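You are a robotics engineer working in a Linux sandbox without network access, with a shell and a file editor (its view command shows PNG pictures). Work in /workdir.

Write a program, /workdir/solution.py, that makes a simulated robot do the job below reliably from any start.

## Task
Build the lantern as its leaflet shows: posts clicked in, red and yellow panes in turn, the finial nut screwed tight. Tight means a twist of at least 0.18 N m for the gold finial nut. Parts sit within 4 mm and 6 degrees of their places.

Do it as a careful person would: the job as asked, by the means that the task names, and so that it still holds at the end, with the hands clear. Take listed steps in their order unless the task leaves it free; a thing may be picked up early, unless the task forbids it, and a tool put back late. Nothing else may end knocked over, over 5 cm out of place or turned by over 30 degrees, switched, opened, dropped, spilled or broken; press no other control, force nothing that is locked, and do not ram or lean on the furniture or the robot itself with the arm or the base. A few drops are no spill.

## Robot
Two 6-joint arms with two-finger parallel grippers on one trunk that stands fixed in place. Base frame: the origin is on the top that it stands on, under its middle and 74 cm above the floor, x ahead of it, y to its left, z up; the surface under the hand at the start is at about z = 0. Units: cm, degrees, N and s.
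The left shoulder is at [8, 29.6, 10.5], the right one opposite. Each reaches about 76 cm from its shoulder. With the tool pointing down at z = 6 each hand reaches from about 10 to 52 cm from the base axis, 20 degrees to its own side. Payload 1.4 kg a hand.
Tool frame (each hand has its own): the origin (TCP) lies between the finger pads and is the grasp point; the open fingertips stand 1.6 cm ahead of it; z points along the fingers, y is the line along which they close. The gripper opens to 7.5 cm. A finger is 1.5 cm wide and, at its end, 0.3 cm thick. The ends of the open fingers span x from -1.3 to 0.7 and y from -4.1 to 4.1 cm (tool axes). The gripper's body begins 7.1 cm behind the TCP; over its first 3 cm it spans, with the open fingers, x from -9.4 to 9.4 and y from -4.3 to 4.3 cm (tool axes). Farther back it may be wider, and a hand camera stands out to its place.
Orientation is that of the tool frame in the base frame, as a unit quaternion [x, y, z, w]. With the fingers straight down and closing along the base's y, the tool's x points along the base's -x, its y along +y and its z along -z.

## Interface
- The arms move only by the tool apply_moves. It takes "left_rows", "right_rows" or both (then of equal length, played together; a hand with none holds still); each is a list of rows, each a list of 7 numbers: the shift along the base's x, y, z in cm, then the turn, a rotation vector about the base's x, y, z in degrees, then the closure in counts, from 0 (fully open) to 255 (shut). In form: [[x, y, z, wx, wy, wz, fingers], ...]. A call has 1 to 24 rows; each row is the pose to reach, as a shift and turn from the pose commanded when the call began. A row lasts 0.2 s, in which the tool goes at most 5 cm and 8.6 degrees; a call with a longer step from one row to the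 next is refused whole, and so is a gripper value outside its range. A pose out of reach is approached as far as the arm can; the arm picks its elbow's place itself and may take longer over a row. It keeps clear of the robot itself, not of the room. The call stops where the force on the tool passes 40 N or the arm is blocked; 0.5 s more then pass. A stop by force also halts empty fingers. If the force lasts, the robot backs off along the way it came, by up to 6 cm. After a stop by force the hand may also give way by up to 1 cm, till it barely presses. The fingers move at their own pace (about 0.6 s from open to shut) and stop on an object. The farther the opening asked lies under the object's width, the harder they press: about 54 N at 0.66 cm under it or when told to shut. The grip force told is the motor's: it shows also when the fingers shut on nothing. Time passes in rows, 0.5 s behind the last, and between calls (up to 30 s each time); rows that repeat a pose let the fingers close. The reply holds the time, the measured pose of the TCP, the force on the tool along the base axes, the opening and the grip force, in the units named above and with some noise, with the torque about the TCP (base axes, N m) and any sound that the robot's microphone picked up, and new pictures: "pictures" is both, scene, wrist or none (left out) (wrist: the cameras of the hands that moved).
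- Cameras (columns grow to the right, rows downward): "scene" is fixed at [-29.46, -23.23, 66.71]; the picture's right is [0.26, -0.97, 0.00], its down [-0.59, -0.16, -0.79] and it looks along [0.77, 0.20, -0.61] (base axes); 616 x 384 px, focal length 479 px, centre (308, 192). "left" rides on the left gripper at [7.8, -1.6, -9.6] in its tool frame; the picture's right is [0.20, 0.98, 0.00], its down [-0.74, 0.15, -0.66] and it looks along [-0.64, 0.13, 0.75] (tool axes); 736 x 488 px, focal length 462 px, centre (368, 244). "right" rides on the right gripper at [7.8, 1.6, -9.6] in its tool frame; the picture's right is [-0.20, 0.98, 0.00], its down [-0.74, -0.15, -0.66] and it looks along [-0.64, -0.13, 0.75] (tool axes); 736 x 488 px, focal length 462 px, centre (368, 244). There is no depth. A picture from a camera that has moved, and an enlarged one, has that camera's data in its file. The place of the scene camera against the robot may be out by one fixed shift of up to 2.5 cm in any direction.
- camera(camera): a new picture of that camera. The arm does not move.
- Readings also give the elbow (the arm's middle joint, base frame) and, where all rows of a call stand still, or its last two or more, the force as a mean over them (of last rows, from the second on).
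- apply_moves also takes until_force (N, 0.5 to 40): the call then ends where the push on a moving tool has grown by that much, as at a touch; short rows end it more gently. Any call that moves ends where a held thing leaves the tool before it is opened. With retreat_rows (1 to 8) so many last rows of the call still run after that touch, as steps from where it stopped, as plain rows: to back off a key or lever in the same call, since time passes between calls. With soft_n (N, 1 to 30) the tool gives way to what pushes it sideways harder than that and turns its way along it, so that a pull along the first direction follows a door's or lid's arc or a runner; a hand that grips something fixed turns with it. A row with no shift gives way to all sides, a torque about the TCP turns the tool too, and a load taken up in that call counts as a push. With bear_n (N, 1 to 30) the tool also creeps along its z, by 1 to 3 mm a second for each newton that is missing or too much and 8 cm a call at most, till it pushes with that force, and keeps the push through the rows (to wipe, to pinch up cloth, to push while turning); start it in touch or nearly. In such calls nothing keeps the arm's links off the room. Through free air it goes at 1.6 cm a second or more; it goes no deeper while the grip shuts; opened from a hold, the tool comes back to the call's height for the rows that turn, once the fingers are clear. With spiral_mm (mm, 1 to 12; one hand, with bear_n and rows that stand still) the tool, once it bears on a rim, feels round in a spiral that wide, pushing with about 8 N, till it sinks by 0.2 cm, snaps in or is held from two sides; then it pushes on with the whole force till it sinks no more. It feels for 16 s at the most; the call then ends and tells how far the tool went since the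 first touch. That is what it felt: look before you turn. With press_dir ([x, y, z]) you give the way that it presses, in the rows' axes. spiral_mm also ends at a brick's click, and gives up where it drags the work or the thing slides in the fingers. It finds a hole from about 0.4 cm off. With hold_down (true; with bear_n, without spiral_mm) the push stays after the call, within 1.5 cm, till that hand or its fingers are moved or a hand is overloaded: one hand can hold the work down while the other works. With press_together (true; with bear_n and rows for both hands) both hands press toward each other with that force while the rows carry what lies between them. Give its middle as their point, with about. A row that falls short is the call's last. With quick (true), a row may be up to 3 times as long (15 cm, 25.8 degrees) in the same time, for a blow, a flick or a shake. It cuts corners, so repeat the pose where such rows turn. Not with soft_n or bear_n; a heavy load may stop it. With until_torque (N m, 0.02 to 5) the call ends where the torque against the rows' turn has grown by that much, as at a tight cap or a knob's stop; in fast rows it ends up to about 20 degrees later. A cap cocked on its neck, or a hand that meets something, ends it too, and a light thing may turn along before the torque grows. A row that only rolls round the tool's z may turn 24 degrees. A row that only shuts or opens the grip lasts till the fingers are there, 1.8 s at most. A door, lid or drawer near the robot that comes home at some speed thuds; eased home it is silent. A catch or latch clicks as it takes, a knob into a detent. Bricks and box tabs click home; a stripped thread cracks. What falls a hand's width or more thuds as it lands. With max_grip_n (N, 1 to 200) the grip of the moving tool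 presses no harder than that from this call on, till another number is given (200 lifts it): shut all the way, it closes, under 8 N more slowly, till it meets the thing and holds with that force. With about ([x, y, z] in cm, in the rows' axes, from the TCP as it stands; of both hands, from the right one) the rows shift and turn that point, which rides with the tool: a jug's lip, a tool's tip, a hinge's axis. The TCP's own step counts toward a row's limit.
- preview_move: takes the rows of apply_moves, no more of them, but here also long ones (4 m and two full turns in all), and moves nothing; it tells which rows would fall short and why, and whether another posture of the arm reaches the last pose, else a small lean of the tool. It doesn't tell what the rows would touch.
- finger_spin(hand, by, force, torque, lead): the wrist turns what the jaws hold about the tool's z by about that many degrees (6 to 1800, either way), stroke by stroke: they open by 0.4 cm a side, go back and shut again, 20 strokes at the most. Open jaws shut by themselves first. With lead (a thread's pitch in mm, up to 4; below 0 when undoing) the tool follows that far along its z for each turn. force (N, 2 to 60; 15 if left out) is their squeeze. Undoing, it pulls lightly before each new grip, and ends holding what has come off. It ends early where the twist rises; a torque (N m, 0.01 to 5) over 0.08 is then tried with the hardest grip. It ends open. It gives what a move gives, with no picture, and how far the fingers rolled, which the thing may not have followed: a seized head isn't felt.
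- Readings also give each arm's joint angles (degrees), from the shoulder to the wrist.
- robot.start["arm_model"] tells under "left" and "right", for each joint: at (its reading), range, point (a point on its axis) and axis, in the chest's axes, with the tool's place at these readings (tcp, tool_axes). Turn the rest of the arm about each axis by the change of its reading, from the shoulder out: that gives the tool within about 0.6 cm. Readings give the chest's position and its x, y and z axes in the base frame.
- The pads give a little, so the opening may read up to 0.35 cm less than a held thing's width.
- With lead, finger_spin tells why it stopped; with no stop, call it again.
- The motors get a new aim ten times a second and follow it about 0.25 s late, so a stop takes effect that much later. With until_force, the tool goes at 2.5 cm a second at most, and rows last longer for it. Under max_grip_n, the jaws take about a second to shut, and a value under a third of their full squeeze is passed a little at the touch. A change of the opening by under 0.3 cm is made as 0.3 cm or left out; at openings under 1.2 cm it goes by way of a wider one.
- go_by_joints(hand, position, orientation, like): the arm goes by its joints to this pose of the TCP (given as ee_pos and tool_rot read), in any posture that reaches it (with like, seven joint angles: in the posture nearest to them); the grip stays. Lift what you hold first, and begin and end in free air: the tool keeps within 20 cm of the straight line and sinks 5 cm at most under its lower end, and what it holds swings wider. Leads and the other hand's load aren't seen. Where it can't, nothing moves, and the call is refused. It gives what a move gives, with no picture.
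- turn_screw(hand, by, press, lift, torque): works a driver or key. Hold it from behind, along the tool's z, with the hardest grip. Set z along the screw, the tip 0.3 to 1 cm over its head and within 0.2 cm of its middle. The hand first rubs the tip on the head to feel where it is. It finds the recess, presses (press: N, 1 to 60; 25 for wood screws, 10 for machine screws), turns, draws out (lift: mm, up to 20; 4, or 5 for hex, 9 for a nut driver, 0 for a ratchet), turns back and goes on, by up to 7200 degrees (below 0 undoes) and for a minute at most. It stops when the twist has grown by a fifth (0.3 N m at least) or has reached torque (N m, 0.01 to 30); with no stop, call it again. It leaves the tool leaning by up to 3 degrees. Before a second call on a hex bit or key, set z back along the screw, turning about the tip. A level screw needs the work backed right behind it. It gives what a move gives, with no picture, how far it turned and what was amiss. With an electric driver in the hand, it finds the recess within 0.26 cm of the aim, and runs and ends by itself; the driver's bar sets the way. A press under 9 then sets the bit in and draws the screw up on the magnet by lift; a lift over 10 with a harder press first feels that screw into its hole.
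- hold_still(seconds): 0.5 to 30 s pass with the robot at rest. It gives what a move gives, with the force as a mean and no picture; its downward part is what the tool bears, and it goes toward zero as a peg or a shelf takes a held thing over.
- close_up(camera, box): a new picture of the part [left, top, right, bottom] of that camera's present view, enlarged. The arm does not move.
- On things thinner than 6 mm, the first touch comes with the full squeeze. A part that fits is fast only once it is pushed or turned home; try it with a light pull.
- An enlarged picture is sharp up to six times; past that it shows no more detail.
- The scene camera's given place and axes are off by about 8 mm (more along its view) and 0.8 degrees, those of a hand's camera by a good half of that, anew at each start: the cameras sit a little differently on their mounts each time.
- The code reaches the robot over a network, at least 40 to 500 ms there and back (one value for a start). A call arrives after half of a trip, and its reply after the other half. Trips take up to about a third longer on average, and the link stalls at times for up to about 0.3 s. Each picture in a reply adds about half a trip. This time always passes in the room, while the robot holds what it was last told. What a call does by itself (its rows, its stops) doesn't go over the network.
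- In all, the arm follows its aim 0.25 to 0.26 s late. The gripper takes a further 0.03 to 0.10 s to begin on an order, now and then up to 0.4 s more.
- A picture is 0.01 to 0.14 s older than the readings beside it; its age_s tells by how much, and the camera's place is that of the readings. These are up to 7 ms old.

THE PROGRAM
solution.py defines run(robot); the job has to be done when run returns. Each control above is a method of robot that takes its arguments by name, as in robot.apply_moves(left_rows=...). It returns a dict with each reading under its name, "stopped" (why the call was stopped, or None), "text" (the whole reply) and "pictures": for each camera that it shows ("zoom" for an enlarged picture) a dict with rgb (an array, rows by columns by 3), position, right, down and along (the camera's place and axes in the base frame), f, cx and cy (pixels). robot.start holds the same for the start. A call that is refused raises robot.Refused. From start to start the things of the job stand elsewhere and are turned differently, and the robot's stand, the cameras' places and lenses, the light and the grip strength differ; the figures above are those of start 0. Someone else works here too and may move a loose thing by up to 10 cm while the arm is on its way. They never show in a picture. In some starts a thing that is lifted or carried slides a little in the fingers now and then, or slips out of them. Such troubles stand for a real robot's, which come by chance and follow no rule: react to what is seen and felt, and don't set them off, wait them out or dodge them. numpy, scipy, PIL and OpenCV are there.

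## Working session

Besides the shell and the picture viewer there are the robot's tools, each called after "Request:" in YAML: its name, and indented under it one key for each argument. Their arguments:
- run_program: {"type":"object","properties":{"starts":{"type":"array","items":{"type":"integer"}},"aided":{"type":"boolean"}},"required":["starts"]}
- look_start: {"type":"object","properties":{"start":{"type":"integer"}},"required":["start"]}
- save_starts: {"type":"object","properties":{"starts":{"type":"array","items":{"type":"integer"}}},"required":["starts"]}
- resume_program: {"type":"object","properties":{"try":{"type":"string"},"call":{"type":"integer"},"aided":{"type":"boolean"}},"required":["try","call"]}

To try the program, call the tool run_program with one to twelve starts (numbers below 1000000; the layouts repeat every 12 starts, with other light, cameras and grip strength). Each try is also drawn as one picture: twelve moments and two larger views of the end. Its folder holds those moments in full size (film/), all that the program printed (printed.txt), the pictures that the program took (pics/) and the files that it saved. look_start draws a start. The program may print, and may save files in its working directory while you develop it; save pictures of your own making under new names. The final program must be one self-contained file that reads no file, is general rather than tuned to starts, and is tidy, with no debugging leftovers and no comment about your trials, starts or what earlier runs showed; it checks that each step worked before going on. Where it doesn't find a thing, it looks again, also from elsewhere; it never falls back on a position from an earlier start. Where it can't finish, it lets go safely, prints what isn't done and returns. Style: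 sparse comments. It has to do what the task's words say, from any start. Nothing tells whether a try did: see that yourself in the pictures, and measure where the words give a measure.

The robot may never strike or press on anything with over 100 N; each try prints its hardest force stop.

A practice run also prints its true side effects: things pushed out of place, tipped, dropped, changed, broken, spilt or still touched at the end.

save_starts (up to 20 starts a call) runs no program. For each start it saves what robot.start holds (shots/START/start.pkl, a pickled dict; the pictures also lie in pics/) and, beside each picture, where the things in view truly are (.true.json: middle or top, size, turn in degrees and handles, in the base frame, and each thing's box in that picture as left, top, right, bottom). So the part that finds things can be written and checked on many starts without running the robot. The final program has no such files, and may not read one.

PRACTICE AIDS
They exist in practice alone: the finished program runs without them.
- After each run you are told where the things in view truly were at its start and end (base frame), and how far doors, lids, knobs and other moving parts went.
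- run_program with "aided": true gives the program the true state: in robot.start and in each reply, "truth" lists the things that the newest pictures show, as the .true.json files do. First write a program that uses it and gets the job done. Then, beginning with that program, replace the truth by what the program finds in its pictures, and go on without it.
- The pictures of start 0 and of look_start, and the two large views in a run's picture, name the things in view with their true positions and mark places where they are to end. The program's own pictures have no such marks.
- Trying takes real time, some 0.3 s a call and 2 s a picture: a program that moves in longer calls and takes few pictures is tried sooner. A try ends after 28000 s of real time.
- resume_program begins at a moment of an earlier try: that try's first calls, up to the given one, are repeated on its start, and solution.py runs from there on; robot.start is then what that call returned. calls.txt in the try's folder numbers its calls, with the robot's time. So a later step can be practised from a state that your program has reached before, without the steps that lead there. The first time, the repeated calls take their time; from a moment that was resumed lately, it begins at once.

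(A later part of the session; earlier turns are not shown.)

```bash
cd /workdir; cat src/g_job.py
```

```text
# ----------------------------------------------------------------- handling

# Points that the watching hand should see, from the mouth of each seat.
SIGHTS = {"post": [(0, 0, 0.2), (0, 0, 0.9), (0, 0, 2), (0, 0, 5)], "ring": [(0, 0, -6), (0, 0, -0.5), (0, 0, 0.5), (0, 0, 2)],
          "red": [(x, 0, z) for x in (-2.2, 2.2) for z in (0.3, 1, 4, 8)], "nut": [(0, 0, z) for z in (-0.4, 0.5, 1.5, 3)],
          "roof": [(0, 0, -7), *lathe([(1.5, 10)], 6), *lathe([(-11, 10)], 3)]}
SIGHTS["yellow"] = SIGHTS["red"]
IN_GRIP_PUSH, THUMB_PUSH, TWIST, PITCH = 26, 40, 0.3, 0.125
ASIDE = 0.17 * np.array([(0, 0), (1, 0), (-1, 0), (0, 1), (0, -1), (1, 1), (-1, -1), (1, -1), (-1, 1)])


def in_grip(part):
    """What is known of a part's pose in the fingers: it can slide and swing between them."""
    A = np.kron(np.eye(2), part.T[:3, :3])
    cov = np.linalg.inv(A.T @ spread([0.2, 0.04, 0.2], [0.7, 0.5, 0.7]) @ A)
    about, pinch = part.T[1, :3], inv(part.T)[:3, 3]
    sway = rad(3) * np.r_[np.cross(pinch, about), about]
    cov[5, 5] += rad(4) ** 2 * (part.kind == "roof")
    return part.T.copy(), np.linalg.inv(cov + np.outer(sway, sway))


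def trace_slide(fit, part):
    """Fits anew a part that has slid or swung far in the fingers."""
    start, tried = fit.free[part][0], []
    for T in (pose(R=ry(sway)) @ start @ pose((0, 0, slide)) for sway in (0, -9, 9, -18, 18) for slide in (0, -0.8, 0.8, 1.6)):
        part.T = T
        share, length = Fit([(view, [part]) for view, _ in fit.looks], {part: in_grip(part)}, fit.things).refine((0.5, 0.25)).support()
        tried.append((share * length / (length + 8), part.T))
    part.T = max(tried, key=lambda trial: trial[0])[1]
    fit.free[part] = in_grip(part)
    fit.refine((0.5, 0.25, 0.15))


class Job:
    def __init__(self, robot):
        self.robot, self.room = robot, Room(robot)
        self.survey, self.base, self.steps, self.plan = Survey(self.room), None, [], None

    def fix(self, arms, anchor, cm, loose=None, glance=False):
        """Looks with these hands and refines their poses, the anchor's and those of the parts on it or in a hand."""
        family = self.room.family(anchor)
        held = [arm.held for arm in arms if arm.held]
        free = {arm.hand: (arm.hand.T.copy(), spread(0.4 * cm, 0.6 * cm)) for arm in arms}
        free.update({part: in_grip(part) for part in held})
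        free.update({part: (part.rest, spread(0.3, 4) if part is loose else spread(0.1, 1)) for part in family if part.parent})
        free[anchor] = resting(anchor, 0.4 * cm, 12 * cm) if anchor.kind in ("nut", "post") else resting(anchor, 0.15, 0.6)
        around = np.concatenate([extent([t]) + d for t in family + held for d in (-1.5, 1.5)])
        fit = Fit([(arm.look(around), family + held) for arm in arms], free, self.room.in_sight())
        before = {node: node.T for node in free}
        keep(self, fit)  #D
        coarse = Fit([(view, family) for view, _ in fit.looks], free, fit.things)
        fit.best_of(lambda: fit.refine([c for c in (1.2, 0.8, 0.5) if c <= cm] + [0.25, 0.15]),
                    lambda: coarse.rough(1.5 * cm) and fit.refine())
        for part in held:
            if fit.support([part])[0] < 0.6 and not glance:
                report(self, fit, "before slid")  #D
                trace_slide(fit, part)
        report(self, fit, ("glance " if glance else "fix ") + anchor.kind)  #D
        share, length = fit.support(family)
        wrong = any(s < 0.45 and n > 25 for s, n in (fit.support(family, view) for view, _ in fit.looks))
        if glance or wrong or share < 0.55 or length < 15:
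            for node, T in before.items():
                node.T = T
            if wrong or not glance:
                raise Trouble(f"the {anchor.kind} is not seen where it was")
        for arm in arms:
            arm.trust()
        return fit

    def glance(self, arm, anchor):
        """A check on the way that the anchor is still there."""
        return lambda: arm.sees(arm.hand.T, extent([anchor])).any() and self.fix([arm], anchor, 1.2, glance=True)

    def vantage(self, arm, work, q, points):
        """Rates postures q of the other arm for watching the points while this arm goes through the postures work."""
        other = self.room.other(arm)
        T, gap = other.true(q)[0], other.clearance(q, 7.5, beside=[*work, arm.q])
        eye = (T @ other.camera.T)[:, :3, 3]
        shut, wide = other.sees(T, points), other.sees(T, points, True)
        shown = np.where((wide.sum(1) > shut.sum(1))[:, None], wide, shut)
        sight = points + unit(eye[:, None] - points)[:, None] * np.arange(1, 22, 0.4)[:, None, None]
        B, r = arm.balls(work[-1:], cargo=False)
        coarse = sight[:, ::2]
        shown &= (cdist(coarse.reshape(-1, 3), B[0]) > r + 0.2).all(1).reshape(coarse.shape[:3]).all(1)
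        for thing in self.room.things:
            if arm.hand not in thing.chain() and norm(thing.place - points[0]) < 30:
                shown &= (gap_to(thing, sight) > 0.1).all(1) | (gap_to(thing, points) < 0)
        way, across = unit(points.mean(0) - eye), arm.true(work[-1])[0][:3, 1]
        score = (8 * shown.mean(1) + 4 * np.minimum(np.abs(way @ across), 0.8) - norm(points.mean(0) - eye, axis=1) / 20
                 - 2 * np.abs(way[:, 2] + 0.55) + np.minimum(gap, 3.5) / 2 + np.minimum(other.lowest(q), 16) / 5
                 - 2 * np.maximum(np.abs(q[:, 0]) - 1, 0))
        return score - (gap < 2) * (14 - 3 * gap), gap > 1.8

    def watch(self, arm, anchor, points, poses):
        """Sets the other hand where its camera sees the points while this one works at the poses, if there is a way."""
        other, work = self.room.other(arm), arm.solve(np.array(poses))[0]
        q = other.lookouts(points.mean(0))
        q = np.r_[other.q[None], q[np.argsort(-other.clearance(q, 7.5, beside=work[-1:]))[:200]]]
        score, safe = self.vantage(arm, work, q, points)
        for scatter in (0.2, 0.15, 0.1):
            more = np.repeat(q[np.argsort(-score)[:15]], 10, 0) + other.random.normal(0, scatter, (150, 6))
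            more = np.clip(more, *EASY)
            q, score, safe = (np.concatenate(x) for x in zip((q, score, safe), (more, *self.vantage(arm, work, more, points))))
        order = np.argsort(-score)
        T = other.true(q[order[safe[order]]])[0]
        print("  watch", len(T), score.max().round(1), (T[:1] @ other.camera.T)[:, :3, 3].round(), deg(q[order[0]]).round())  #D
        there = other.travel_to_one(T, self.glance(other, anchor))
        if there and other.sees(other.hand.T, points, True).sum() > other.sees(other.hand.T, points).sum():
            other.jaws(7.5)
        return there

    def spares(self, planner, many=False):
        kind = planner.part.kind
        if kind in ("ring", "roof", "nut"):
            return planner.table_seats(many)
        free = [seat for seat in self.room.seats if seat.takes(planner.part)]
        slots = [seat.twin() for seat in free if seat.holder is self.base and many and kind != "post"]
        flat = planner.table_seats(many) if planner.part.axis[2] < 0.5 else []
        return slots + flat + [seat for seat in free if seat.holder is not self.base]

    def choose(self, seat):
        """The part to take for this seat, and the plan for its next move."""
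        built = [s.part for s in self.steps]
        parts = [part for part in self.room.of(seat.kind) if part not in built]
        planners = [Planner(self.room, part) for part in [part for part in parts if part.parent is self.base] or parts]
        plans = [planner.direct(seat) for planner in planners]
        for many in (False, True):
            for k, planner in enumerate(planners if max((plan.score for plan in plans), default=0) < 2 else []):
                plan = planner.detour(seat, self.spares(planner, many))
                if plan and plan.score - 3 > plans[k].score:
                    plans[k] = plan._replace(score=plan.score - 3)
        if max((plan.score for plan in plans), default=-np.inf) == -np.inf:
            raise Trouble(f"no way to grasp the {seat.kind} and bring it in")
        k = np.argmax([plan.score for plan in plans])
        return planners[k].part, plans[k]

    def onward(self, arm, seats):
        """A new plan for the part that is already in the hand: into one of these seats, a spare one, or onto the table."""
        planner = Planner(self.room, arm.held)
        for seats in (seats, self.spares(planner), self.spares(planner, True), planner.table_seats(True, (30, 60, 90))):
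            plans = [planner.as_held(arm, self.plan.hold, s) for s in seats if not s.part]
            if plans and max(plan.score for plan in plans) > -np.inf:
                return max(plans, key=lambda plan: plan.score)
        raise Trouble(f"no place to bring the {arm.held.kind} to")

    def approach(self, part, plan):
        """Brings the open hand before the part, whose frame is first turned into the like one that the plan means."""
        arm, anchor, spin = plan.arm, part.chain()[-1], inv(part.world()) @ plan.pick @ inv(plan.grasp)
        part.T, part.rest = part.T @ spin, part.rest @ spin
        self.park(self.room.other(arm))
        arm.jaws(plan.hold.opening)
        arm.travel(backed(plan.pick, 5), self.glance(arm, anchor))
        self.fix([arm], anchor, 1.2)
        if arm.solve(np.array([backed(part.world() @ plan.grasp, cm) for cm in (0, 1.5)]))[1].min() < 1:
            raise Trouble(f"the {part.kind} lies otherwise than planned")

    def grasp(self, part, plan):
        arm, hold, goal = plan.arm, plan.hold, lambda d=(0, 0, 0): shifted(part.world() @ plan.grasp, d)
        self.approach(part, plan)
        try:
            if not arm.slide(backed(goal(), 1.5)):
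                raise Trouble(f"the hand was stopped near the {part.kind}")
            arm.settle(backed(goal(), 1.5), 0.15, 1)
            seen = self.fix([arm], part.chain()[-1], 0.5).support([part])[0]
            arm.settle(goal(0.5 * hold.low * UP), 0.1, 3)
            if hold.low:
                self.touch(arm, goal)
            arm.jaws(0, max_grip_n=hold.grip)
            show(arm, "closed")  #D
            if not max(hold.width - 0.5, 0.15) < arm.width < hold.width + 0.4:
                if seen < 0.4:
                    self.room.lose(part)
                raise Trouble(f"the fingers did not get the {part.kind}")
        except Trouble:
            self.withdraw(plan)
            raise

    def take(self, part, plan):
        arm = plan.arm
        self.grasp(part, plan)
        self.room.unseat(part)
        part.attach(arm.hand)
        part.T[1, 3] -= apply(part.T, (0, 0, plan.hold.height))[1]
        arm.held, arm.span = part, arm.width
        arm.nudge((0, 0, 3), 0.7)

    def withdraw(self, plan):
        plan.arm.jaws(plan.hold.opening)
        plan.arm.slide(backed(plan.arm.hand.T, 5))

    def aim(self, part, plan):
        """A function that gives the tool's pose with the part at a shift from its seat."""
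        seat = plan.seat
        now = inv(seat.node.world()) @ plan.place @ part.T
        wanted = min(seat.poses, key=lambda T: apart(T, now)[1])
        if seat.holder and TURNS[part.kind] > 6:
            wanted = wanted @ pose(R=rz(heading((inv(wanted) @ now)[:3, 0])))
        return lambda d=(0, 0, 0): shifted(seat.node.world() @ wanted @ inv(part.T), d)

    def sight(self, arm, holder, cm):
        """Both hands look at the held part and at where it is to go."""
        fit = self.fix([arm, self.room.other(arm)], holder, cm)
        if fit.support([arm.held])[0] < 0.4:
            raise Trouble(f"the {arm.held.kind} is not seen well in the fingers")

    def hover(self, plan, goal, aside=(0, 0)):
        """Brings the part just over the mouth of its seat, or a little aside of it; gives the goal so shifted."""
        arm, over = plan.arm, plan.seat.shifts()[-1]
        for _ in range(4):
            arm.settle(goal(over), 0.1, 2)
            before = arm.hand.place - goal(over)[:3, 3]
            self.sight(arm, plan.seat.holder, 0.5)
            print("  miss", np.round(apart(arm.hand.T, goal(over)), 2), true_of(self, arm.held), true_of(self, plan.seat.holder))  #D
            if norm(arm.hand.place - goal(over)[:3, 3] - before) < 0.25 and apart(arm.hand.T, goal(over))[1] < 2:
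                break
        aside = rz(heading(arm.hand.place - self.room.other(arm).camera.place))[:, :2] @ aside
        arm.steady(goal(over + aside))
        return lambda d=(0, 0, 0): goal(aside + d)

    def lower(self, arm, goal, z, step=0.4, **options):
        """Lowers the part to z over its seat; tells whether it followed."""
        lag, force = arm.lag(), arm.force[2]
        ran = arm.nudge(goal((0, 0, z))[:3, 3] - arm.hand.place, step, **options)
        show(arm, f"lower {z:.1f} at {(arm.hand.T - goal())[:3, 3].round(2)}")  #D
        return ran and (arm.lag() - lag < 0.3 or arm.force[2] - force < 4)

    def seek(self, arm, goal):
        """Feels round for the rod with a part that hangs on it, for as long as the part sinks; tells whether it is down."""
        heights = [np.inf, (arm.hand.T - goal())[2, 3]]
        while 0.5 < heights[-1] < heights[-2] - 0.5:
            arm.play([arm.command] * 2, bear_n=10, spiral_mm=4, press_dir=[0, 0, -1])
            show(arm, f"seek at {(arm.hand.T - goal())[:3, 3].round(2)}")  #D
            arm.command = arm.reading.copy()
            heights.append((arm.hand.T - goal())[2, 3])
        return heights[-1] < 0.5

    def enter(self, plan, goal):
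        """Lowers the part into its seat. After a miss it aims aside, first along the watching camera's sight."""
        arm, seat = plan.arm, plan.seat
        arm.clicked = False
        for aside in ASIDE * (1.7 if seat.kind == "roof" else 1):
            aimed = self.hover(plan, goal, aside)
            if self.lower(arm, aimed, max(seat.mouth - 0.8, 0), 0.3):
                self.lower(arm, aimed, -0.05, 0.5, until_force=18)
            if (arm.hand.T - goal())[2, 3] < 0.5 or seat.kind == "roof" and self.seek(arm, goal):
                return aimed()
            arm.slide(goal(seat.shifts()[-1]), 0.5)
        raise Trouble(f"the {seat.kind} does not go in")

    def press(self, arm, T, most):
        """Presses straight down over the pose T till a click is heard, and eases off."""
        for _ in range(16):
            if arm.clicked or arm.force[2] > most or arm.hand.place[2] < T[2, 3] - 0.5:
                break
            arm.settle(pose((*T[:2, 3], arm.hand.place[2] - 0.3), T[:3, :3]), 0, 1)
            show(arm, f"press at {(arm.hand.T - T)[:3, 3].round(2)} {apart(arm.hand.T, T)[1]:.1f}")  #D
            if arm.reply["stopped"]:
                break
        arm.slide(arm.hand.T, 0.5)

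    def thumb(self, arm, post):
        """Presses a post home with the shut fingertips."""
        back = arm.hand.T
        tip = apply(pose(R=back[:3, :3]), [(-0.4, 0, 1.4), (0.65, 0, 1.4)])
        goal = lambda z: pose(apply(post.world(), (0, 0, 9 + z)) - tip[np.argmin(tip[:, 2])], back[:3, :3])
        arm.jaws(0, max_grip_n=200)
        arm.slide(goal(1.2))
        arm.settle(goal(0.6), 0.08)
        arm.clicked = False
        self.press(arm, goal(0), THUMB_PUSH)
        arm.slide(goal(1.2), 0.5)
        arm.slide(back)

    def let_go(self, plan, T, loose=False):
        """Notes that the part is now in its seat, at T."""
        part, plan.arm.held = plan.arm.held, None
        part.parent, part.T, plan.seat.part, plan.seat.loose = None, T, part, loose
        part.attach(plan.seat.holder)
        part.rest = part.T.copy()

    def confirm(self, plan):
        """Sees that the part sits in its seat."""
        seat, part = plan.seat, plan.seat.part
        fit = self.fix([plan.arm, self.room.other(plan.arm)], seat.holder, 0.8, loose=part)
        middle = (0, 0, BULK[part.kind][-1][3] / 2)
        cm, degrees = norm(apply(part.T, middle) - apply(part.rest, middle)), angle(part.axis, UP)
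        if part.kind == "roof":
            degrees = 2 * apart(part.T, part.rest)[1]
        print("  confirm", part.kind, np.round(fit.support([part]), 2), round(cm, 2), round(degrees, 1), true_of(self, part))  #D
        if fit.support([part])[0] < 0.45 or cm > 0.6 or degrees > 8:
            if fit.support([part])[0] < 0.6:
                self.room.lose(part)
            seat.part, part.rest = None, part.T.copy()
            raise Trouble(f"the {part.kind} does not sit right")

    def set_down(self, part, plan):
        arm, seat, goal = plan.arm, plan.seat, self.aim(part, plan)
        self.park(self.room.other(arm))
        arm.travel(goal(seat.shifts()[0]))
        arm.slide(goal(seat.shifts()[-1]))
        self.lower(arm, goal, -0.15, 0.3)
        self.let_go(plan, goal() @ part.T if seat.settled is None else seat.node.world() @ seat.settled)
        self.withdraw(plan)

    def put(self, part, plan):
        arm, seat, goal = plan.arm, plan.seat, self.aim(part, plan)
        if not seat.holder:
            return self.set_down(part, plan)
        points = apply(seat.node.world(), np.array(SIGHTS[part.kind]) + (0, 0, seat.mouth))
        poses = [backed(goal(), 5), *(move @ goal() for move in seat.moves()), goal((0, 0, seat.mouth))]
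        self.park(self.room.other(arm))
        arm.travel(goal(seat.shifts()[0]), self.glance(arm, seat.holder))
        if not self.watch(arm, seat.holder, points, poses):
            arm.park()
            self.watch(arm, seat.holder, points, poses)
            arm.travel(goal(seat.shifts()[0]))
        self.sight(arm, seat.holder, 1.2)
        clicks = part.kind == "post" and seat.holder is self.base
        try:
            for d in seat.shifts()[:-1]:
                arm.settle(goal(d), 0.2, 2)
            if part.kind == "nut":
                return self.thread(plan, goal)
            home = self.enter(plan, goal)
            if clicks:
                self.press(arm, home, IN_GRIP_PUSH)
        except Trouble:
            if arm.held:
                for d in seat.shifts()[::-1]:
                    arm.slide(goal(d), 0.8)
            raise
        self.let_go(plan, goal() @ part.T, clicks and not arm.clicked)
        self.withdraw(plan)
        self.confirm(plan)

    def touch(self, arm, goal):
        """Lowers the tool toward the goal till it bears on something; gives its pose there."""
        lag, height = arm.lag(), lambda: (arm.hand.T - goal())[2, 3]
        for _ in range(14):
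            arm.settle(goal((0, 0, height() - 0.15)), 0, 1)
            show(arm, f"touch {(arm.hand.T - goal())[:3, 3].round(2)}")  #D
            if arm.lag() - lag > 0.3 or height() < -0.2:
                break
        return goal((0, 0, height()))

    def stroke_ends(self, arm, T, centre):
        """How far the hand can turn from the pose T about the rod, clockwise and back."""
        q, room = arm.solve(orbit(T, centre, np.arange(-130, 131, 5)))
        ok = (room > 5) & (np.abs(q[:, 4]) < 1.2) & (arm.clearance(q, 4.6, False, self.room.family(self.base)) > 0.5)
        on, back = (5 * np.argmin(np.r_[side, False]) for side in (ok[25::-1], ok[27:]))
        on = min(on, max(65, 130 - back))
        return -on, min(back, 130 - on)

    def thread(self, plan, goal):
        """Starts the nut on the rod, and tries with a light pull whether it has caught."""
        arm, nut = plan.arm, plan.arm.held
        for aside in ASIDE:
            aimed = self.hover(plan, goal, aside)
            arm.nudge((0, 0, 0.4))
            free, T = arm.lag(), self.touch(arm, aimed)
            centre = (T @ nut.T)[:3, 3]
            end, start = self.stroke_ends(arm, T, centre)
            end = max(end, -FIRST_TURN)
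            arm.swing(shifted(T, -0.2 * UP), centre, end, until_torque=TWIST)
            show(arm, f"first turn {end} {start} free {free:.2f}")  #D
            arm.slide(shifted(orbit(T, centre, end), 0.5 * UP))
            show(arm, "pull")  #D
            peek(self, "pulled")  #D
            caught = arm.lag() < free - 0.17
            arm.slide(orbit(T, centre, end))
            if caught:
                self.let_go(plan, orbit(T, centre, end) @ nut.T, True)
                return self.screw(plan, T)
            arm.swing(T, centre, min(start, 30))
            arm.slide(shifted(arm.hand.T, 0.8 * UP))
            arm.swing(shifted(T, 0.8 * UP), centre, 0)
        raise Trouble("the nut does not catch on the thread")

    def tighten(self, arm, T, centre, end, friction):
        """Turns the nut on in small steps; tells whether its twist, less the joints' friction, came up to TWIST."""
        for degrees in np.arange(arm.turned(T) - 2, end - 5, -2)[:12]:
            arm.play([arm.to_read(orbit(T, centre, degrees))] * 2)
            show(arm, f"tighten {degrees:.0f} {friction:.2f}")  #D
            if arm.torque[2] - friction > TWIST:
                print(f"The nut's twist is {arm.torque[2] - friction:.2f} N m.")
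                return True
        return False

    def screw(self, plan, T):
        """Screws the nut tight in strokes from the tool pose T. It bears down a little, so that the base does not turn along."""
        arm, seat, nut = plan.arm, plan.seat, plan.seat.part
        centre, top, turned, friction, tight = nut.place, nut.T[2, 3], 0, [0.1], False
        other, level = self.room.other(arm), T
        arm.jaws(plan.hold.opening)
        try:
            other.travel_to_one(other.parking()[None])
            end, start = self.stroke_ends(arm, T, centre)
            print("  strokes", end, start, centre)  #D
            while not tight:
                if turned > 9 * 360 or start - end < 40:
                    raise Trouble("the nut does not come tight")
                nut.T[2, 3] = nut.rest[2, 3] = max(top - turned / 360 * PITCH, NUT_SEAT)
                level = shifted(T, (max(nut.T[2, 3], min(top, NUT_SEAT + 0.35)) - top) * UP)
                arm.swing(level, centre, start)
                arm.settle(orbit(level, centre, start), 0.1, 1)
                arm.jaws(0, max_grip_n=plan.hold.grip)
                if not 2.1 < arm.width < 3.1:
                    raise Trouble("the nut is not between the fingers")
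                bearing = shifted(level, -0.3 * UP)
                ran = arm.swing(bearing, centre, end, until_torque=0.22)
                show(arm, f"turn {start - arm.turned(T):.0f} {turned:.0f}")  #D
                if ran and arm.torque[2] < np.median(friction) + 0.15:
                    friction.append(arm.torque[2])
                else:
                    tight = self.tighten(arm, bearing, centre, end, np.median(friction))
                    peek(self, "tightened")  #D
                turned += max(start - arm.turned(T), 20)
                arm.jaws(plan.hold.opening)
        finally:
            arm.jaws(plan.hold.opening)
            arm.swing(level, centre, 0)
            self.withdraw(plan)
        nut.T[2, 3] = nut.rest[2, 3] = NUT_SEAT
        seat.loose = False
        self.confirm(plan)

    def secure(self, seat):
        """Comes back to a post that has not clicked, or to a nut that is not tight."""
        part = seat.part
        self.plan = plan = Planner(self.room, part).in_place(seat)
        if plan.score == -np.inf:
            raise Trouble(f"no way to get at the {part.kind}")
        if part.kind == "nut":
            self.grasp(part, plan)
            return self.screw(plan, plan.arm.hand.T)
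        self.approach(part, plan)
        for _ in range(2):
            self.thumb(plan.arm, part)
            seat.loose = not plan.arm.clicked
            self.confirm(plan)
            if not seat.loose:
                return
        print("A post was pressed hard, but no click was heard.")
        seat.loose = False

    def park(self, *arms):
        """Parks these arms; if one finds no way, the other arm makes room first."""
        for arm in arms:
            try:
                arm.park()
            except Trouble:
                self.room.other(arm).park()
                arm.park()

    def open_seats(self):
        return [seat for seat in self.steps if not seat.part or seat.loose]

    def advance(self, seat):
        """One move toward filling this seat."""
        part = self.plan and self.plan.arm.held
        if part:
            self.plan = self.onward(self.plan.arm, [seat] if self.plan.hold.final and part.kind == seat.kind else [])
        elif seat.part:
            return self.secure(seat)
        else:
            part, self.plan = self.choose(seat)
            tell_plan(self, seat)  #D
            self.take(part, self.plan)
        self.put(part, self.plan)

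    def build(self):
        """Goes through the leaflet. After a setback, and at the end, it looks everything over."""
        self.base = self.base or self.survey.begin()
        self.steps = self.steps or lantern_seats(self.base, self.room.arms)
        self.room.seats += [s for s in self.steps if s not in self.room.seats]
        moves, unsure = Counter(), False
        while unsure or self.open_seats():
            seat = next(iter(self.open_seats()), None)
            moves[seat] += 1
            if moves[seat] > 14:
                raise Trouble("too many setbacks")
            try:
                if unsure:
                    self.park(*self.room.arms)
                    self.survey.review()
                    unsure = False
                else:
                    checkpoint(self)  #D
                    self.room.whim = 0.4 * max(moves[seat] - 3, 0)
                    self.advance(seat)
                    unsure = not self.open_seats()
            except (Trouble, ValueError, self.robot.Refused) as trouble:
                traceback.print_exc() if not isinstance(trouble, Trouble) else 0  #D
                print("Setback:", trouble)
                unsure = True

    def leave(self):
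        """Sets down what a hand still holds, and takes the hands clear."""
        for _ in range(3):
            try:
                if self.plan and self.plan.arm.held:
                    self.plan = self.onward(self.plan.arm, [])
                    self.put(self.plan.arm.held, self.plan)
                return self.park(*self.room.arms)
            except (Trouble, ValueError, self.robot.Refused) as trouble:
                print("Setback:", trouble)
```

```bash
cd /workdir; cat src/d_arm.py
```

```text
# ------------------------------------------------------------ keeping clear

# Upright bodies of each thing: half sizes in x and y, bottom, top, corner radius.
BULK = {
    "base": [(9.2, 9.2, 0, DECK, 9.2), (0.4, 0.4, 0, 14.3, 0.4)],
    "roof": [(9.2, 9.2, 0, 1.5, 9.2), (5.5, 5.5, 0, 2.1, 5.5), (3, 3, 0, 2.9, 3), (1.8, 1.8, 0, 3.7, 1.8)],
    "post": [(0.68, 0.68, 0, 9, 0.68)], "red": [(2.55, 0.2, 0, 9.1, 0)], "yellow": [(2.55, 0.2, 0, 9.1, 0)],
    "ring": [(2.07, 2.07, 0, 4.4, 2.07)], "nut": [(1.4, 1.4, 0, 3.7, 1.4)],
    "post rack": [(6, 9.5, 0, 2, 0)], "pane rack": [(8, 9.5, 0, 2, 0)],
    "trunk": [(5.3, 5.3, 0, 11, 5.3), (3, 3, 0, 150, 3)], "shoulder": [(5, 5, 0, 15, 5), (5.5, 10, 0, 1, 0)]}
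PANE_BALLS = [(x, 0, z, 0.35) for x in np.linspace(-2.25, 2.25, 6) for z in np.linspace(0.35, 8.7, 8)]
CARGO = {kind: np.array(balls, float) for kind, balls in {
    "post": [(0, 0, z, 0.7) for z in np.linspace(0.7, 8.3, 9)], "red": PANE_BALLS, "yellow": PANE_BALLS,
    "ring": [(*p, 1) for p in lathe([(1, 1.2), (3.4, 1.2)], 6)], "nut": [(0, 0, 1, 1.5), (0, 0, 2.5, 1.2)],
    "roof": [(*p, 0.8) for p in np.r_[lathe([(0.7, 8.4)], 30), lathe([(0.7, 5.5), (0.7, 2.5)], 12)]]}.items()}
FINGER_BALLS = np.array([
    (x, t / 2, z, max(t / 2, 0.25)) for z, back, front, t, n in [
        (1.35, -0.6, 0.3, 0.35, 3), (0.8, -1.1, 0.45, 0.45, 3), (0.2, -1.7, 0.45, 0.55, 4), (-0.5, -2.4, 0.35, 0.7, 4),
        (-1.3, -3.1, 0.2, 0.9, 4), (-2.2, -4, 0, 1.2, 4), (-3.2, -5, -0.2, 1.5, 4), (-4.3, -6.3, -0.4, 1.9, 4),
        (-5.6, -8.8, -0.6, 2.2, 5)] for x in np.linspace(back, front, n)])
HAND_BALLS = np.array([(x, y, -7.9, 1.7) for x in (-8, -5.6, -3.2, -0.8) for y in (-5, -2.6, 0, 2.6, 5)]
                      + [(-4.4, 0, z, 3.5) for z in (-11, -14, -17, -20)] + [(x, 0, -12, 1.5) for x in (1, 3.5, 6)])
EASY = rad([(-88, -50, 40, 5, -64, -111), (88, 50, 150, 82, 64, 111)])
LEVER = np.array([45, 42, 35, 22, 18, 12])


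def gap_to(thing, P):
    """Distance of points from a thing's bodies."""
    X = np.abs(apply(inv(thing.world()), P.reshape(-1, 3)) + (0, 0, 100)) - (0, 0, 100)
    best = np.full(len(X), 99.)
    for hx, hy, z0, z1, r in BULK[thing.kind]:
        a, b = X[:, 0] - hx + r, X[:, 1] - hy + r
        side = np.hypot(np.maximum(a, 0), np.maximum(b, 0)) + np.minimum(np.maximum(a, b), 0) - r
        end = np.maximum(z0 - X[:, 2], X[:, 2] - z1)
        best = np.minimum(best, np.hypot(np.maximum(side, 0), np.maximum(end, 0)) + np.minimum(np.maximum(side, end), 0))
    return best.reshape(P.shape[:-1])


def extent(things):
    """Corners of boxes round the things."""
    return np.concatenate([apply(t.world(), block(2 * hx, 2 * hy, z0, z1)) for t in things for hx, hy, z0, z1, _ in BULK[t.kind]])


def fence_round(points):
    return ConvexHull(np.asarray(points)[:, :2]).equations


class Room:
    """What is known to stand about, and the fences within which nothing else does."""

    def __init__(self, robot):
        self.arms = [Arm(robot, name, self) for name in HANDS]
        self.left, self.right = self.arms
        self.things, self.lost, self.seats = [], [], []
        self.fixed = [Node("trunk", np.eye(4))] + [Node("shoulder", pose(arm.root * (1, 1, 0))) for arm in self.arms]
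        self.home = []
        for arm in self.arms:
            P, r = arm.balls(arm.q[None])
            self.home.append(np.concatenate([P[0] + r[:, None] * d for d in lathe([(0, 1)], 8)]))
        self.home = np.concatenate(self.home)
        self.kit, self.floor, self.whim = np.zeros((0, 3)), 14.3, 0
        self.widen([])

    def widen(self, things):
        """Takes the ground under these things into the fences."""
        for thing in things:
            hx, hy, _, _, r = BULK[thing.kind][0]
            rim = lathe([(0, r + 2.5)], 12) if r else rounded(2 * hx + 5, 2 * hy + 5, 2.5, 0, 1)
            self.kit = np.r_[self.kit, apply(thing.world(), rim)]
        low = self.home[self.home[:, 2] < 20]
        self.low_fence = fence_round(np.r_[self.kit, low[low[:, 0] > 25], block(20, 52, 0, 1, (2, 0))])
        self.sides = self.kit[:, 1].min(initial=-43.5), self.kit[:, 1].max(initial=43.5)
        self.high_fence = fence_round(np.r_[self.kit, self.home, block(30, 78, 0, 1), block(1, 50, 0, 1, (58, 0))])

    def of(self, *kinds):
        return [t for t in self.things if t.kind in kinds]

    def family(self, thing):
        return [t for t in self.things if thing in t.chain()]

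    def lose(self, part):
        """Notes that a part is not where it was thought to be."""
        part.attach(None)
        self.things.remove(part)
        self.lost.append(part)
        self.unseat(part)

    def unseat(self, part):
        for seat in self.seats:
            if seat.part is part:
                seat.part = None

    def other(self, arm):
        return self.right if arm is self.left else self.left

    def in_sight(self):
        return self.things + [n for arm in self.arms for n in (arm.hand, arm.camera, *arm.fingers)]


# -------------------------------------------------------------------- arms

class Arm:
    """One arm. Its readings differ from the truth: `hand` is the best estimate of the true tool pose."""

    def __init__(self, robot, name, room):
        self.robot, self.name, self.room = robot, name, room
        self.root = np.add(robot.start["arm_model"][name]["point"][0], robot.start["chest position"])
        self.root[2] = robot.start["chest position"][2]
        self.hand = Node("palm", np.eye(4))
        self.fingers = [Node("finger", np.eye(4), self.hand) for _ in range(2)]
        self.zero, self.tool, self.shift, self.skew = np.zeros(6), np.eye(4), np.zeros(3), np.eye(3)
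        self.held, self.span, self.closure = None, 0, 0
        self.lens = np.array([robot.start["pictures"][name][k] for k in ("cx", "cy", "f")])
        self.read(robot.start)
        self.command, self.ahead = self.reading.copy(), deg(self.q[0])
        self.mount = inv(self.reading) @ camera_pose(robot.start["pictures"][name])
        self.camera = Node("lens", self.mount, self.hand)
        self.random, self.clicked = np.random.default_rng(1), False

    def read(self, reply):
        get = lambda key: np.array(reply[f"{self.name}_{key}"], float)
        self.reading = pose(get("ee_pos"), Rotation.from_quat(get("tool_rot")).as_matrix())
        self.width, self.force, self.torque = float(get("width")), get("contact_force"), get("ft_torque")
        self.put(inverse(self.root, self.reading)[0])
        for finger, s in zip(self.fingers, (1, -1)):
            finger.T = pose((0, s * self.width / 2, 0), np.diag([1., s, 1]))

    def put(self, q):
        self.q, self.hand.T = q, self.true(q)[0]

    def true(self, q):
        T, joints = forward(self.root, q + self.zero)
        T = T @ self.tool
        return pose(T[..., :3, 3] + self.shift, self.skew @ T[..., :3, :3]), joints

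    def trust(self):
        """Keeps what a fit found about the hand's pose."""
        T = self.true(self.q)[0]
        self.shift = self.shift + self.hand.place - T[:3, 3]
        self.skew = expm(logm(self.hand.T[:3, :3] @ T[:3, :3].T @ self.skew))

    def solve(self, T):
        return inverse(self.root, pose(T[..., :3, 3] - self.shift, self.skew.T @ T[..., :3, :3]) @ inv(self.tool), self.zero)

    def to_read(self, T):
        """What the readings will show when the tool is truly at T."""
        return forward(self.root, self.solve(T)[0])[0]

    def balls(self, q, width=None, cargo=True):
        """Balls that fill the arm and what it carries; the arm's own big ones come first."""
        T, joints = self.true(q)
        width = self.width if width is None else width
        F = FINGER_BALLS + (0, width / 2, 0, 0)
        local = [[(*self.mount[:3, 3] - 1.2 * self.mount[:3, 2], 2.6)], HAND_BALLS, F, F * (1, -1, 1, 1)]
        if cargo and self.held:
            local.append(np.c_[apply(self.held.T, CARGO[self.held.kind][:, :3]), CARGO[self.held.kind][:, 3]])
        local = np.concatenate(local)
        shoulder, elbow, pitch, wrist = joints
        limbs = [a + s * (b - a) for a, b, ss in ((shoulder, elbow, (0.5, 0.75, 1)), (elbow, pitch, (0.2, 0.4, 0.6, 0.8, 1)),
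                                                  (pitch, wrist, (0.5, 1))) for s in ss]
        limbs.append(wrist + 6.5 * unit(np.cross(wrist - pitch, np.cross(UP, shoulder - self.root))))
        P = np.concatenate([np.stack(limbs, -2), apply(T, local[:, :3])], -2)
        return P, np.r_[np.full(len(limbs), 4.), local[:, 3]]

    def clearance(self, q, width=None, cargo=True, skip=(), beside=None):
        """For each posture the room around the arm in cm, less a share that grows away from the fingertips.

        beside: postures of the other arm to reckon with, if not its present one.
        """
        P, r = self.balls(q, width, cargo)
        room, big = self.room, r > 1.45
        grown = r + 0.8 * big
        gap = P[..., 2] - room.floor + 0.5 * (r < 0.27)
        for thing in room.things + room.fixed:
            if thing not in skip and self.hand not in thing.chain():
                E = extent([thing])
                near = (np.abs(P - (E.max(0) + E.min(0)) / 2) < np.ptp(E, axis=0) / 2 + grown[:, None] + 4).all(-1)
                gap[near] = np.minimum(gap[near], gap_to(thing, P[near]))
        low, high = (-(P[..., :2] @ f[:, :2].T + f[:, 2]).max(-1) for f in (room.low_fence, room.high_fence))
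        fence = np.minimum(high, np.maximum(low + np.maximum(P[..., 2] - 8, 0) / 3, P[..., 2] - 21)) + 2
        fence[:, :3] = 99
        elbow_in = np.minimum(P[:, 2, 1] - room.sides[0], room.sides[1] - P[:, 2, 1])
        wrist_out = ((P[:, 9] - self.root) * turn(2, q[:, 0])[:, :, 0]).sum(1)
        gap = np.minimum(gap, fence) - grown
        gap = np.min([np.where(big | (gap > 0), gap, 10 * gap).min(-1), 4 * (elbow_in - 5.5), wrist_out - 6], 0)
        other = room.other(self)
        for posture in [other.q] if beside is None else beside:
            Q, s = other.balls(posture[None])
            mine, theirs = (np.flatnonzero((k > 1.75) | (np.arange(len(k)) % 4 == 0)) for k in (r, s))
            between = cdist(P[:, mine].reshape(-1, 3), Q[0, theirs]) - s[theirs]
            gap = np.minimum(gap, (between.min(1).reshape(len(q), -1) - r[mine]).min(1) - 2.5)
        return gap

    def connect(self, ends):
        """Postures from one end to the other, clear of everything and high where they can be; or None."""
        tight = np.minimum(self.clearance(ends) - 0.25, 1.5)

        def free(a, b):
            q = a + np.linspace(0, 1, int(norm((b - a) * LEVER) / 1.3) + 2)[:, None] * (b - a)
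            need = np.minimum(1.5, (tight + 0.12 * norm((q[:, None] - ends) * LEVER, axis=2)).min(1))
            return all((self.clearance(q[k::3]) > need[k::3]).all() for k in range(min(3, len(q))))

        if norm((ends[1] - ends[0]) * LEVER) < 12 and free(*ends):
            return ends
        for scatter in (0.25, 0.5):
            s = np.clip(self.random.uniform(-0.3, 1.3, (400, 1)), 0, 1).repeat(6, 1)
            s[::3, 0] = self.random.permutation(s[::3, 0])
            q = ends[0] + s * (ends[1] - ends[0]) + self.random.normal(0, scatter, (400, 6)) * self.random.uniform(0.1, 1, (400, 1))
            q = np.clip(q, LOW + 0.08, HIGH - 0.08)[(np.abs(q[:, 4]) < 1.3) & (q[:, 2] > 0.6)]
            q = np.r_[ends, q[self.clearance(q) > 2]]
            low = np.clip(16.5 - self.lowest(q), 0, 12) / 3
            cost = (norm((q[:, None] - q) * LEVER, axis=2) + 3) * (1 + np.maximum(low[:, None], low))
            checked = set()
            for _ in range(40):
                before = dijkstra(cost, indices=1, return_predecessors=True)[1]
                if before[0] < 0:
                    break
                path = [0]
                while path[-1] != 1:
                    path.append(before[path[-1]])
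                for a, b in zip(path, path[1:]):
                    if (a, b) not in checked and not free(q[a], q[b]):
                        cost[a, b] = cost[b, a] = 0
                        break
                    checked.add((a, b))
                else:
                    return q[path]

    def way_out(self, q):
        """Short steps from a posture to one that is high up and has room around it."""
        way, gap = [q], self.clearance(q[None])[0]
        while len(way) < 25 and (gap < 2.5 or self.lowest(way[-1][None])[0] < 16):
            q = way[-1] + 2 * unit(self.random.normal(size=(80, 6))) / LEVER
            room = deg(np.minimum(q - LOW, HIGH - q).min(1))
            gaps = np.minimum(self.clearance(q), self.clearance((q + way[-1]) / 2) + 0.2)
            score = np.where((gaps > min(gap - 0.05, 1.5)) & (room > 2), 2 * np.minimum(gaps, 3) + self.lowest(q), -np.inf)
            if not np.isfinite(score.max()):
                break
            way.append(q[np.argmax(score)])
            gap = gaps[np.argmax(score)]
        return np.array(way)

    def route(self, goal):
        path = self.connect(np.array([self.q, goal]))
        if path is None:
            out, back = self.way_out(self.q), self.way_out(goal)
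            path = self.connect(np.array([out[-1], back[-1]]))
            if path is None:
                raise Trouble(f"no clear way for the {self.name} arm")
            path = np.r_[out[:-1], path, back[-2::-1]]
        return path

    def play(self, poses, **options):
        """Runs the commanded poses as rows; tells whether all of them ran."""
        for i in range(0, len(poses), 24):
            part = poses[i:i + 24]
            rows = [[*(T[:3, 3] - self.command[:3, 3]).tolist(), *deg(logm(T[:3, :3] @ self.command[:3, :3].T)).tolist(),
                     self.closure] for T in part]
            self.reply = self.robot.apply_moves(**{self.name + "_rows": rows}, **options)
            for arm in self.room.arms:
                arm.read(self.reply)
            self.clicked |= any(word in self.reply["text"] for word in ("snap", "click"))
            cut = bool(self.reply["stopped"]) or "out of reach" in self.reply["text"]
            cm, degrees = apart(self.reading, part[-1])
            lost = cut or cm > 2.5 or degrees > 8 or "now the measured" in self.reply["text"]
            self.command = self.reading.copy() if lost else part[-1].copy()
            if self.held and self.closure == 255 and self.width < self.span / 2:
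                part, self.held = self.held, None
                self.room.lose(part)
                raise Trouble(f"the {part.kind} slipped out of the fingers")
            if cut:
                on_cut(self)  #D
                return False
        return True

    def travel(self, T, midway=None, path=None):
        """Through free air to the true pose T. midway is called before the hand comes down among the things."""
        if apart(self.hand.T, T)[0] > 12:
            self.shift, self.skew = np.zeros(3), np.eye(3)
        goal, room = self.solve(T)
        if room < 0:
            raise Trouble(f"out of the {self.name} arm's reach")
        path, q = self.route(goal) if path is None else path, []
        path[0], path[-1], self.command = self.q, goal, self.reading.copy()
        for a, b in zip(path, path[1:]):
            fine = forward(self.root, a + np.linspace(0, 1, 41)[:, None] * (b - a))[0]
            steps = np.array([apart(A, B) for A, B in zip(fine, fine[1:])]).max(0) * 40
            n = int(max(steps / (3.6, 7.5))) + 1
            q += list(a + np.arange(1, n + 1)[:, None] / n * (b - a))
        k = max(np.flatnonzero(self.lowest(np.array(q)) > 11.5), default=-1) + 1
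        poses = forward(self.root, np.array(q))[0]
        for leg, then in ((poses[:k], midway), (poses[k:], None)) if midway and 0 < k < len(q) else ((poses, None),):
            if not self.play(leg):
                raise Trouble(f"the {self.name} arm was stopped on its way")
            if then:
                then()

    def travel_to_one(self, poses, midway=None):
        """To the first of these poses that there is a way to; tells whether there was one."""
        for _ in range(3):
            if not len(poses):
                break
            try:
                path = self.route(self.solve(poses[0])[0])
            except Trouble:
                poses = poses[norm(poses[:, :3, 3] - poses[0, :3, 3], axis=1) > 8]
            else:
                self.travel(poses[0], midway, path)
                return True
        return False

    def parking(self):
        return pose(self.root * (1, 1, 0) + rz(self.ahead) @ (21, 0, 33), pointing(self.ahead, 45))

    def rise(self):
        """Straight up from the start pose, and into parking."""
        self.slide(pose(self.hand.place * (1, 1, 0) + (0, 0, 18.5), pointing(0, 16)))
        self.park()

    def park(self):
        if apart(self.hand.T, self.parking())[0] > 3:
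            self.travel(self.parking())
        if not self.held and self.closure < 255:
            self.jaws(0)

    def slide(self, T, step=1.5, **options):
        """Straight to the true pose T."""
        goal = self.to_read(T)
        cm, degrees = apart(self.command, goal)
        return self.play(line(self.command, goal, int(max(cm / step, degrees / 6)) + 1), **options)

    def nudge(self, d, step=1.5, **options):
        """Shifts the commanded pose."""
        return self.play(line(self.command, shifted(self.command, d), int(norm(d) / step) + 1), **options)

    def swing(self, T, centre, degrees, **options):
        """Round an upright axis, to the true pose T turned by so many degrees."""
        angles = np.linspace(self.turned(T), degrees, int(abs(degrees - self.turned(T)) / 7) + 2)[1:]
        return self.play(self.to_read(orbit(T, centre, angles)), **options)

    def turned(self, T):
        return deg(logm(self.hand.T[:3, :3] @ T[:3, :3].T)[2])

    def lag(self):
        """How much higher the tool stands than it is told to."""
        return self.reading[2, 3] - self.command[2, 3]

    def settle(self, T, within=0.08, tries=3):
        """To the true pose T, making up for the joints' give."""
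        for _ in range(tries):
            goal = self.to_read(T)
            miss, twist = goal[:3, 3] - self.reading[:3, 3], logm(goal[:3, :3] @ self.reading[:3, :3].T)
            if norm(miss) < within and deg(norm(twist)) < 1:
                break
            aim = pose(self.command[:3, 3] + miss, expm(twist) @ self.command[:3, :3])
            self.play(line(self.command, aim, int(max(norm(miss), deg(norm(twist)) / 4)) + 1))

    def steady(self, T):
        """Like settle, but finer, and for the lower end of the held part."""
        goal, tip = self.to_read(T), self.held.T[:3, 3]
        for _ in range(7):
            miss, twist = apply(goal, tip) - apply(self.reading, tip), logm(goal[:3, :3] @ self.reading[:3, :3].T)
            askew = deg(norm(twist)) > 1
            if norm(miss * (1, 1, 0.5)) < 0.06 and not askew:
                break
            R = expm(twist * askew) @ self.command[:3, :3]
            aim = pose(apply(self.command, tip) + 0.7 * miss - R @ tip, R)
            self.play(line(self.command, aim, int(max(norm(miss), deg(norm(twist)) / 4)) + 1))

    def jaws(self, width, **options):
        self.closure = int(round(255 * np.clip(1 - width / 7.5, 0, 1)))
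        self.play([self.command], **options)

    def look(self, around=None):
        """A picture from the hand's camera, enlarged round some points if they are given."""
        if around is not None:
            C = apply(inv(self.camera.world()), around)
            uv = self.lens[:2] + self.lens[2] * C[:, :2] / np.maximum(C[:, 2:], 1)
            size = 2 * self.lens[:2]
            half = size / 2 * np.clip(((np.ptp(uv, axis=0) + 30) / size).max(), 0.2, 1)
            middle = np.clip((uv.min(0) + uv.max(0)) / 2, half, size - half)
            if half[0] < 0.4 * size[0]:
                box = np.r_[np.ceil(middle - half), np.floor(middle + half)].astype(int).tolist()
                return View(self.robot.close_up(camera=self.name, box=box)["pictures"]["zoom"], self.camera)
        return View(self.robot.camera(camera=self.name)["pictures"][self.name], self.camera)

    def sees(self, T, points, wide=False):
        """For each pose of the hand, which points are in its picture and not behind its shut or wide open fingers."""
        C = apply(inv(T @ self.camera.T), points)
        u, v = np.moveaxis(self.lens[:2] + self.lens[2] * C[..., :2] / np.maximum(C[..., 2:], 1), -1, 0)
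        edge = np.where(np.abs(u - 368) < 85, 410, 140) if wide else np.minimum(150 + np.abs(u - 380), 420)
        return (C[..., 2] > 3) & (u > 30) & (u < 700) & (v > 30) & (v < edge)

    def lowest(self, q):
        P, r = self.balls(q)
        return (P[..., 2] - r).min(1)

    def lookouts(self, point):
        """Some postures from which the point is in the picture."""
        q = self.random.uniform(*EASY, (30000, 6))
        T = self.true(q)[0]
        seen = (self.sees(T, [point]) | self.sees(T, [point], True))[:, 0]
        return q[seen & (T[:, 2, 3] > 5) & (T[:, 0, 3] > 0) & (norm(T[:, :3, 3] - point, axis=1) < 48)][:2000]

    def viewpoints(self, point, distances=(24, 34), pixel=(368, 120), sway=(90, 20), n=3000):
        """Reachable, clear poses from which the point shows near this pixel."""
        rnd = self.random
        R = (pointing(heading(point - self.root) + rnd.uniform(-100, 100, n), rnd.uniform(-30, 60, n))
             @ turn(0, rnd.normal(0, 0.25, n)))
        uv = (np.array(pixel) + rnd.uniform(-1, 1, (n, 2)) * sway - self.lens[:2]) / self.lens[2]
        sight = apply(self.camera.T, unit(np.c_[uv, np.ones(n)]) * rnd.uniform(*distances, (n, 1)))
        T = pose(point - np.einsum("nij,nj->ni", R, sight), R)
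        q, room = self.solve(T)
        ok = (room > 6) & (np.abs(q[:, 4]) < 1.2)
        T, q = T[ok], q[ok]
        ok = self.clearance(q) > 2 if len(q) else []
        return T[ok], q[ok]
```

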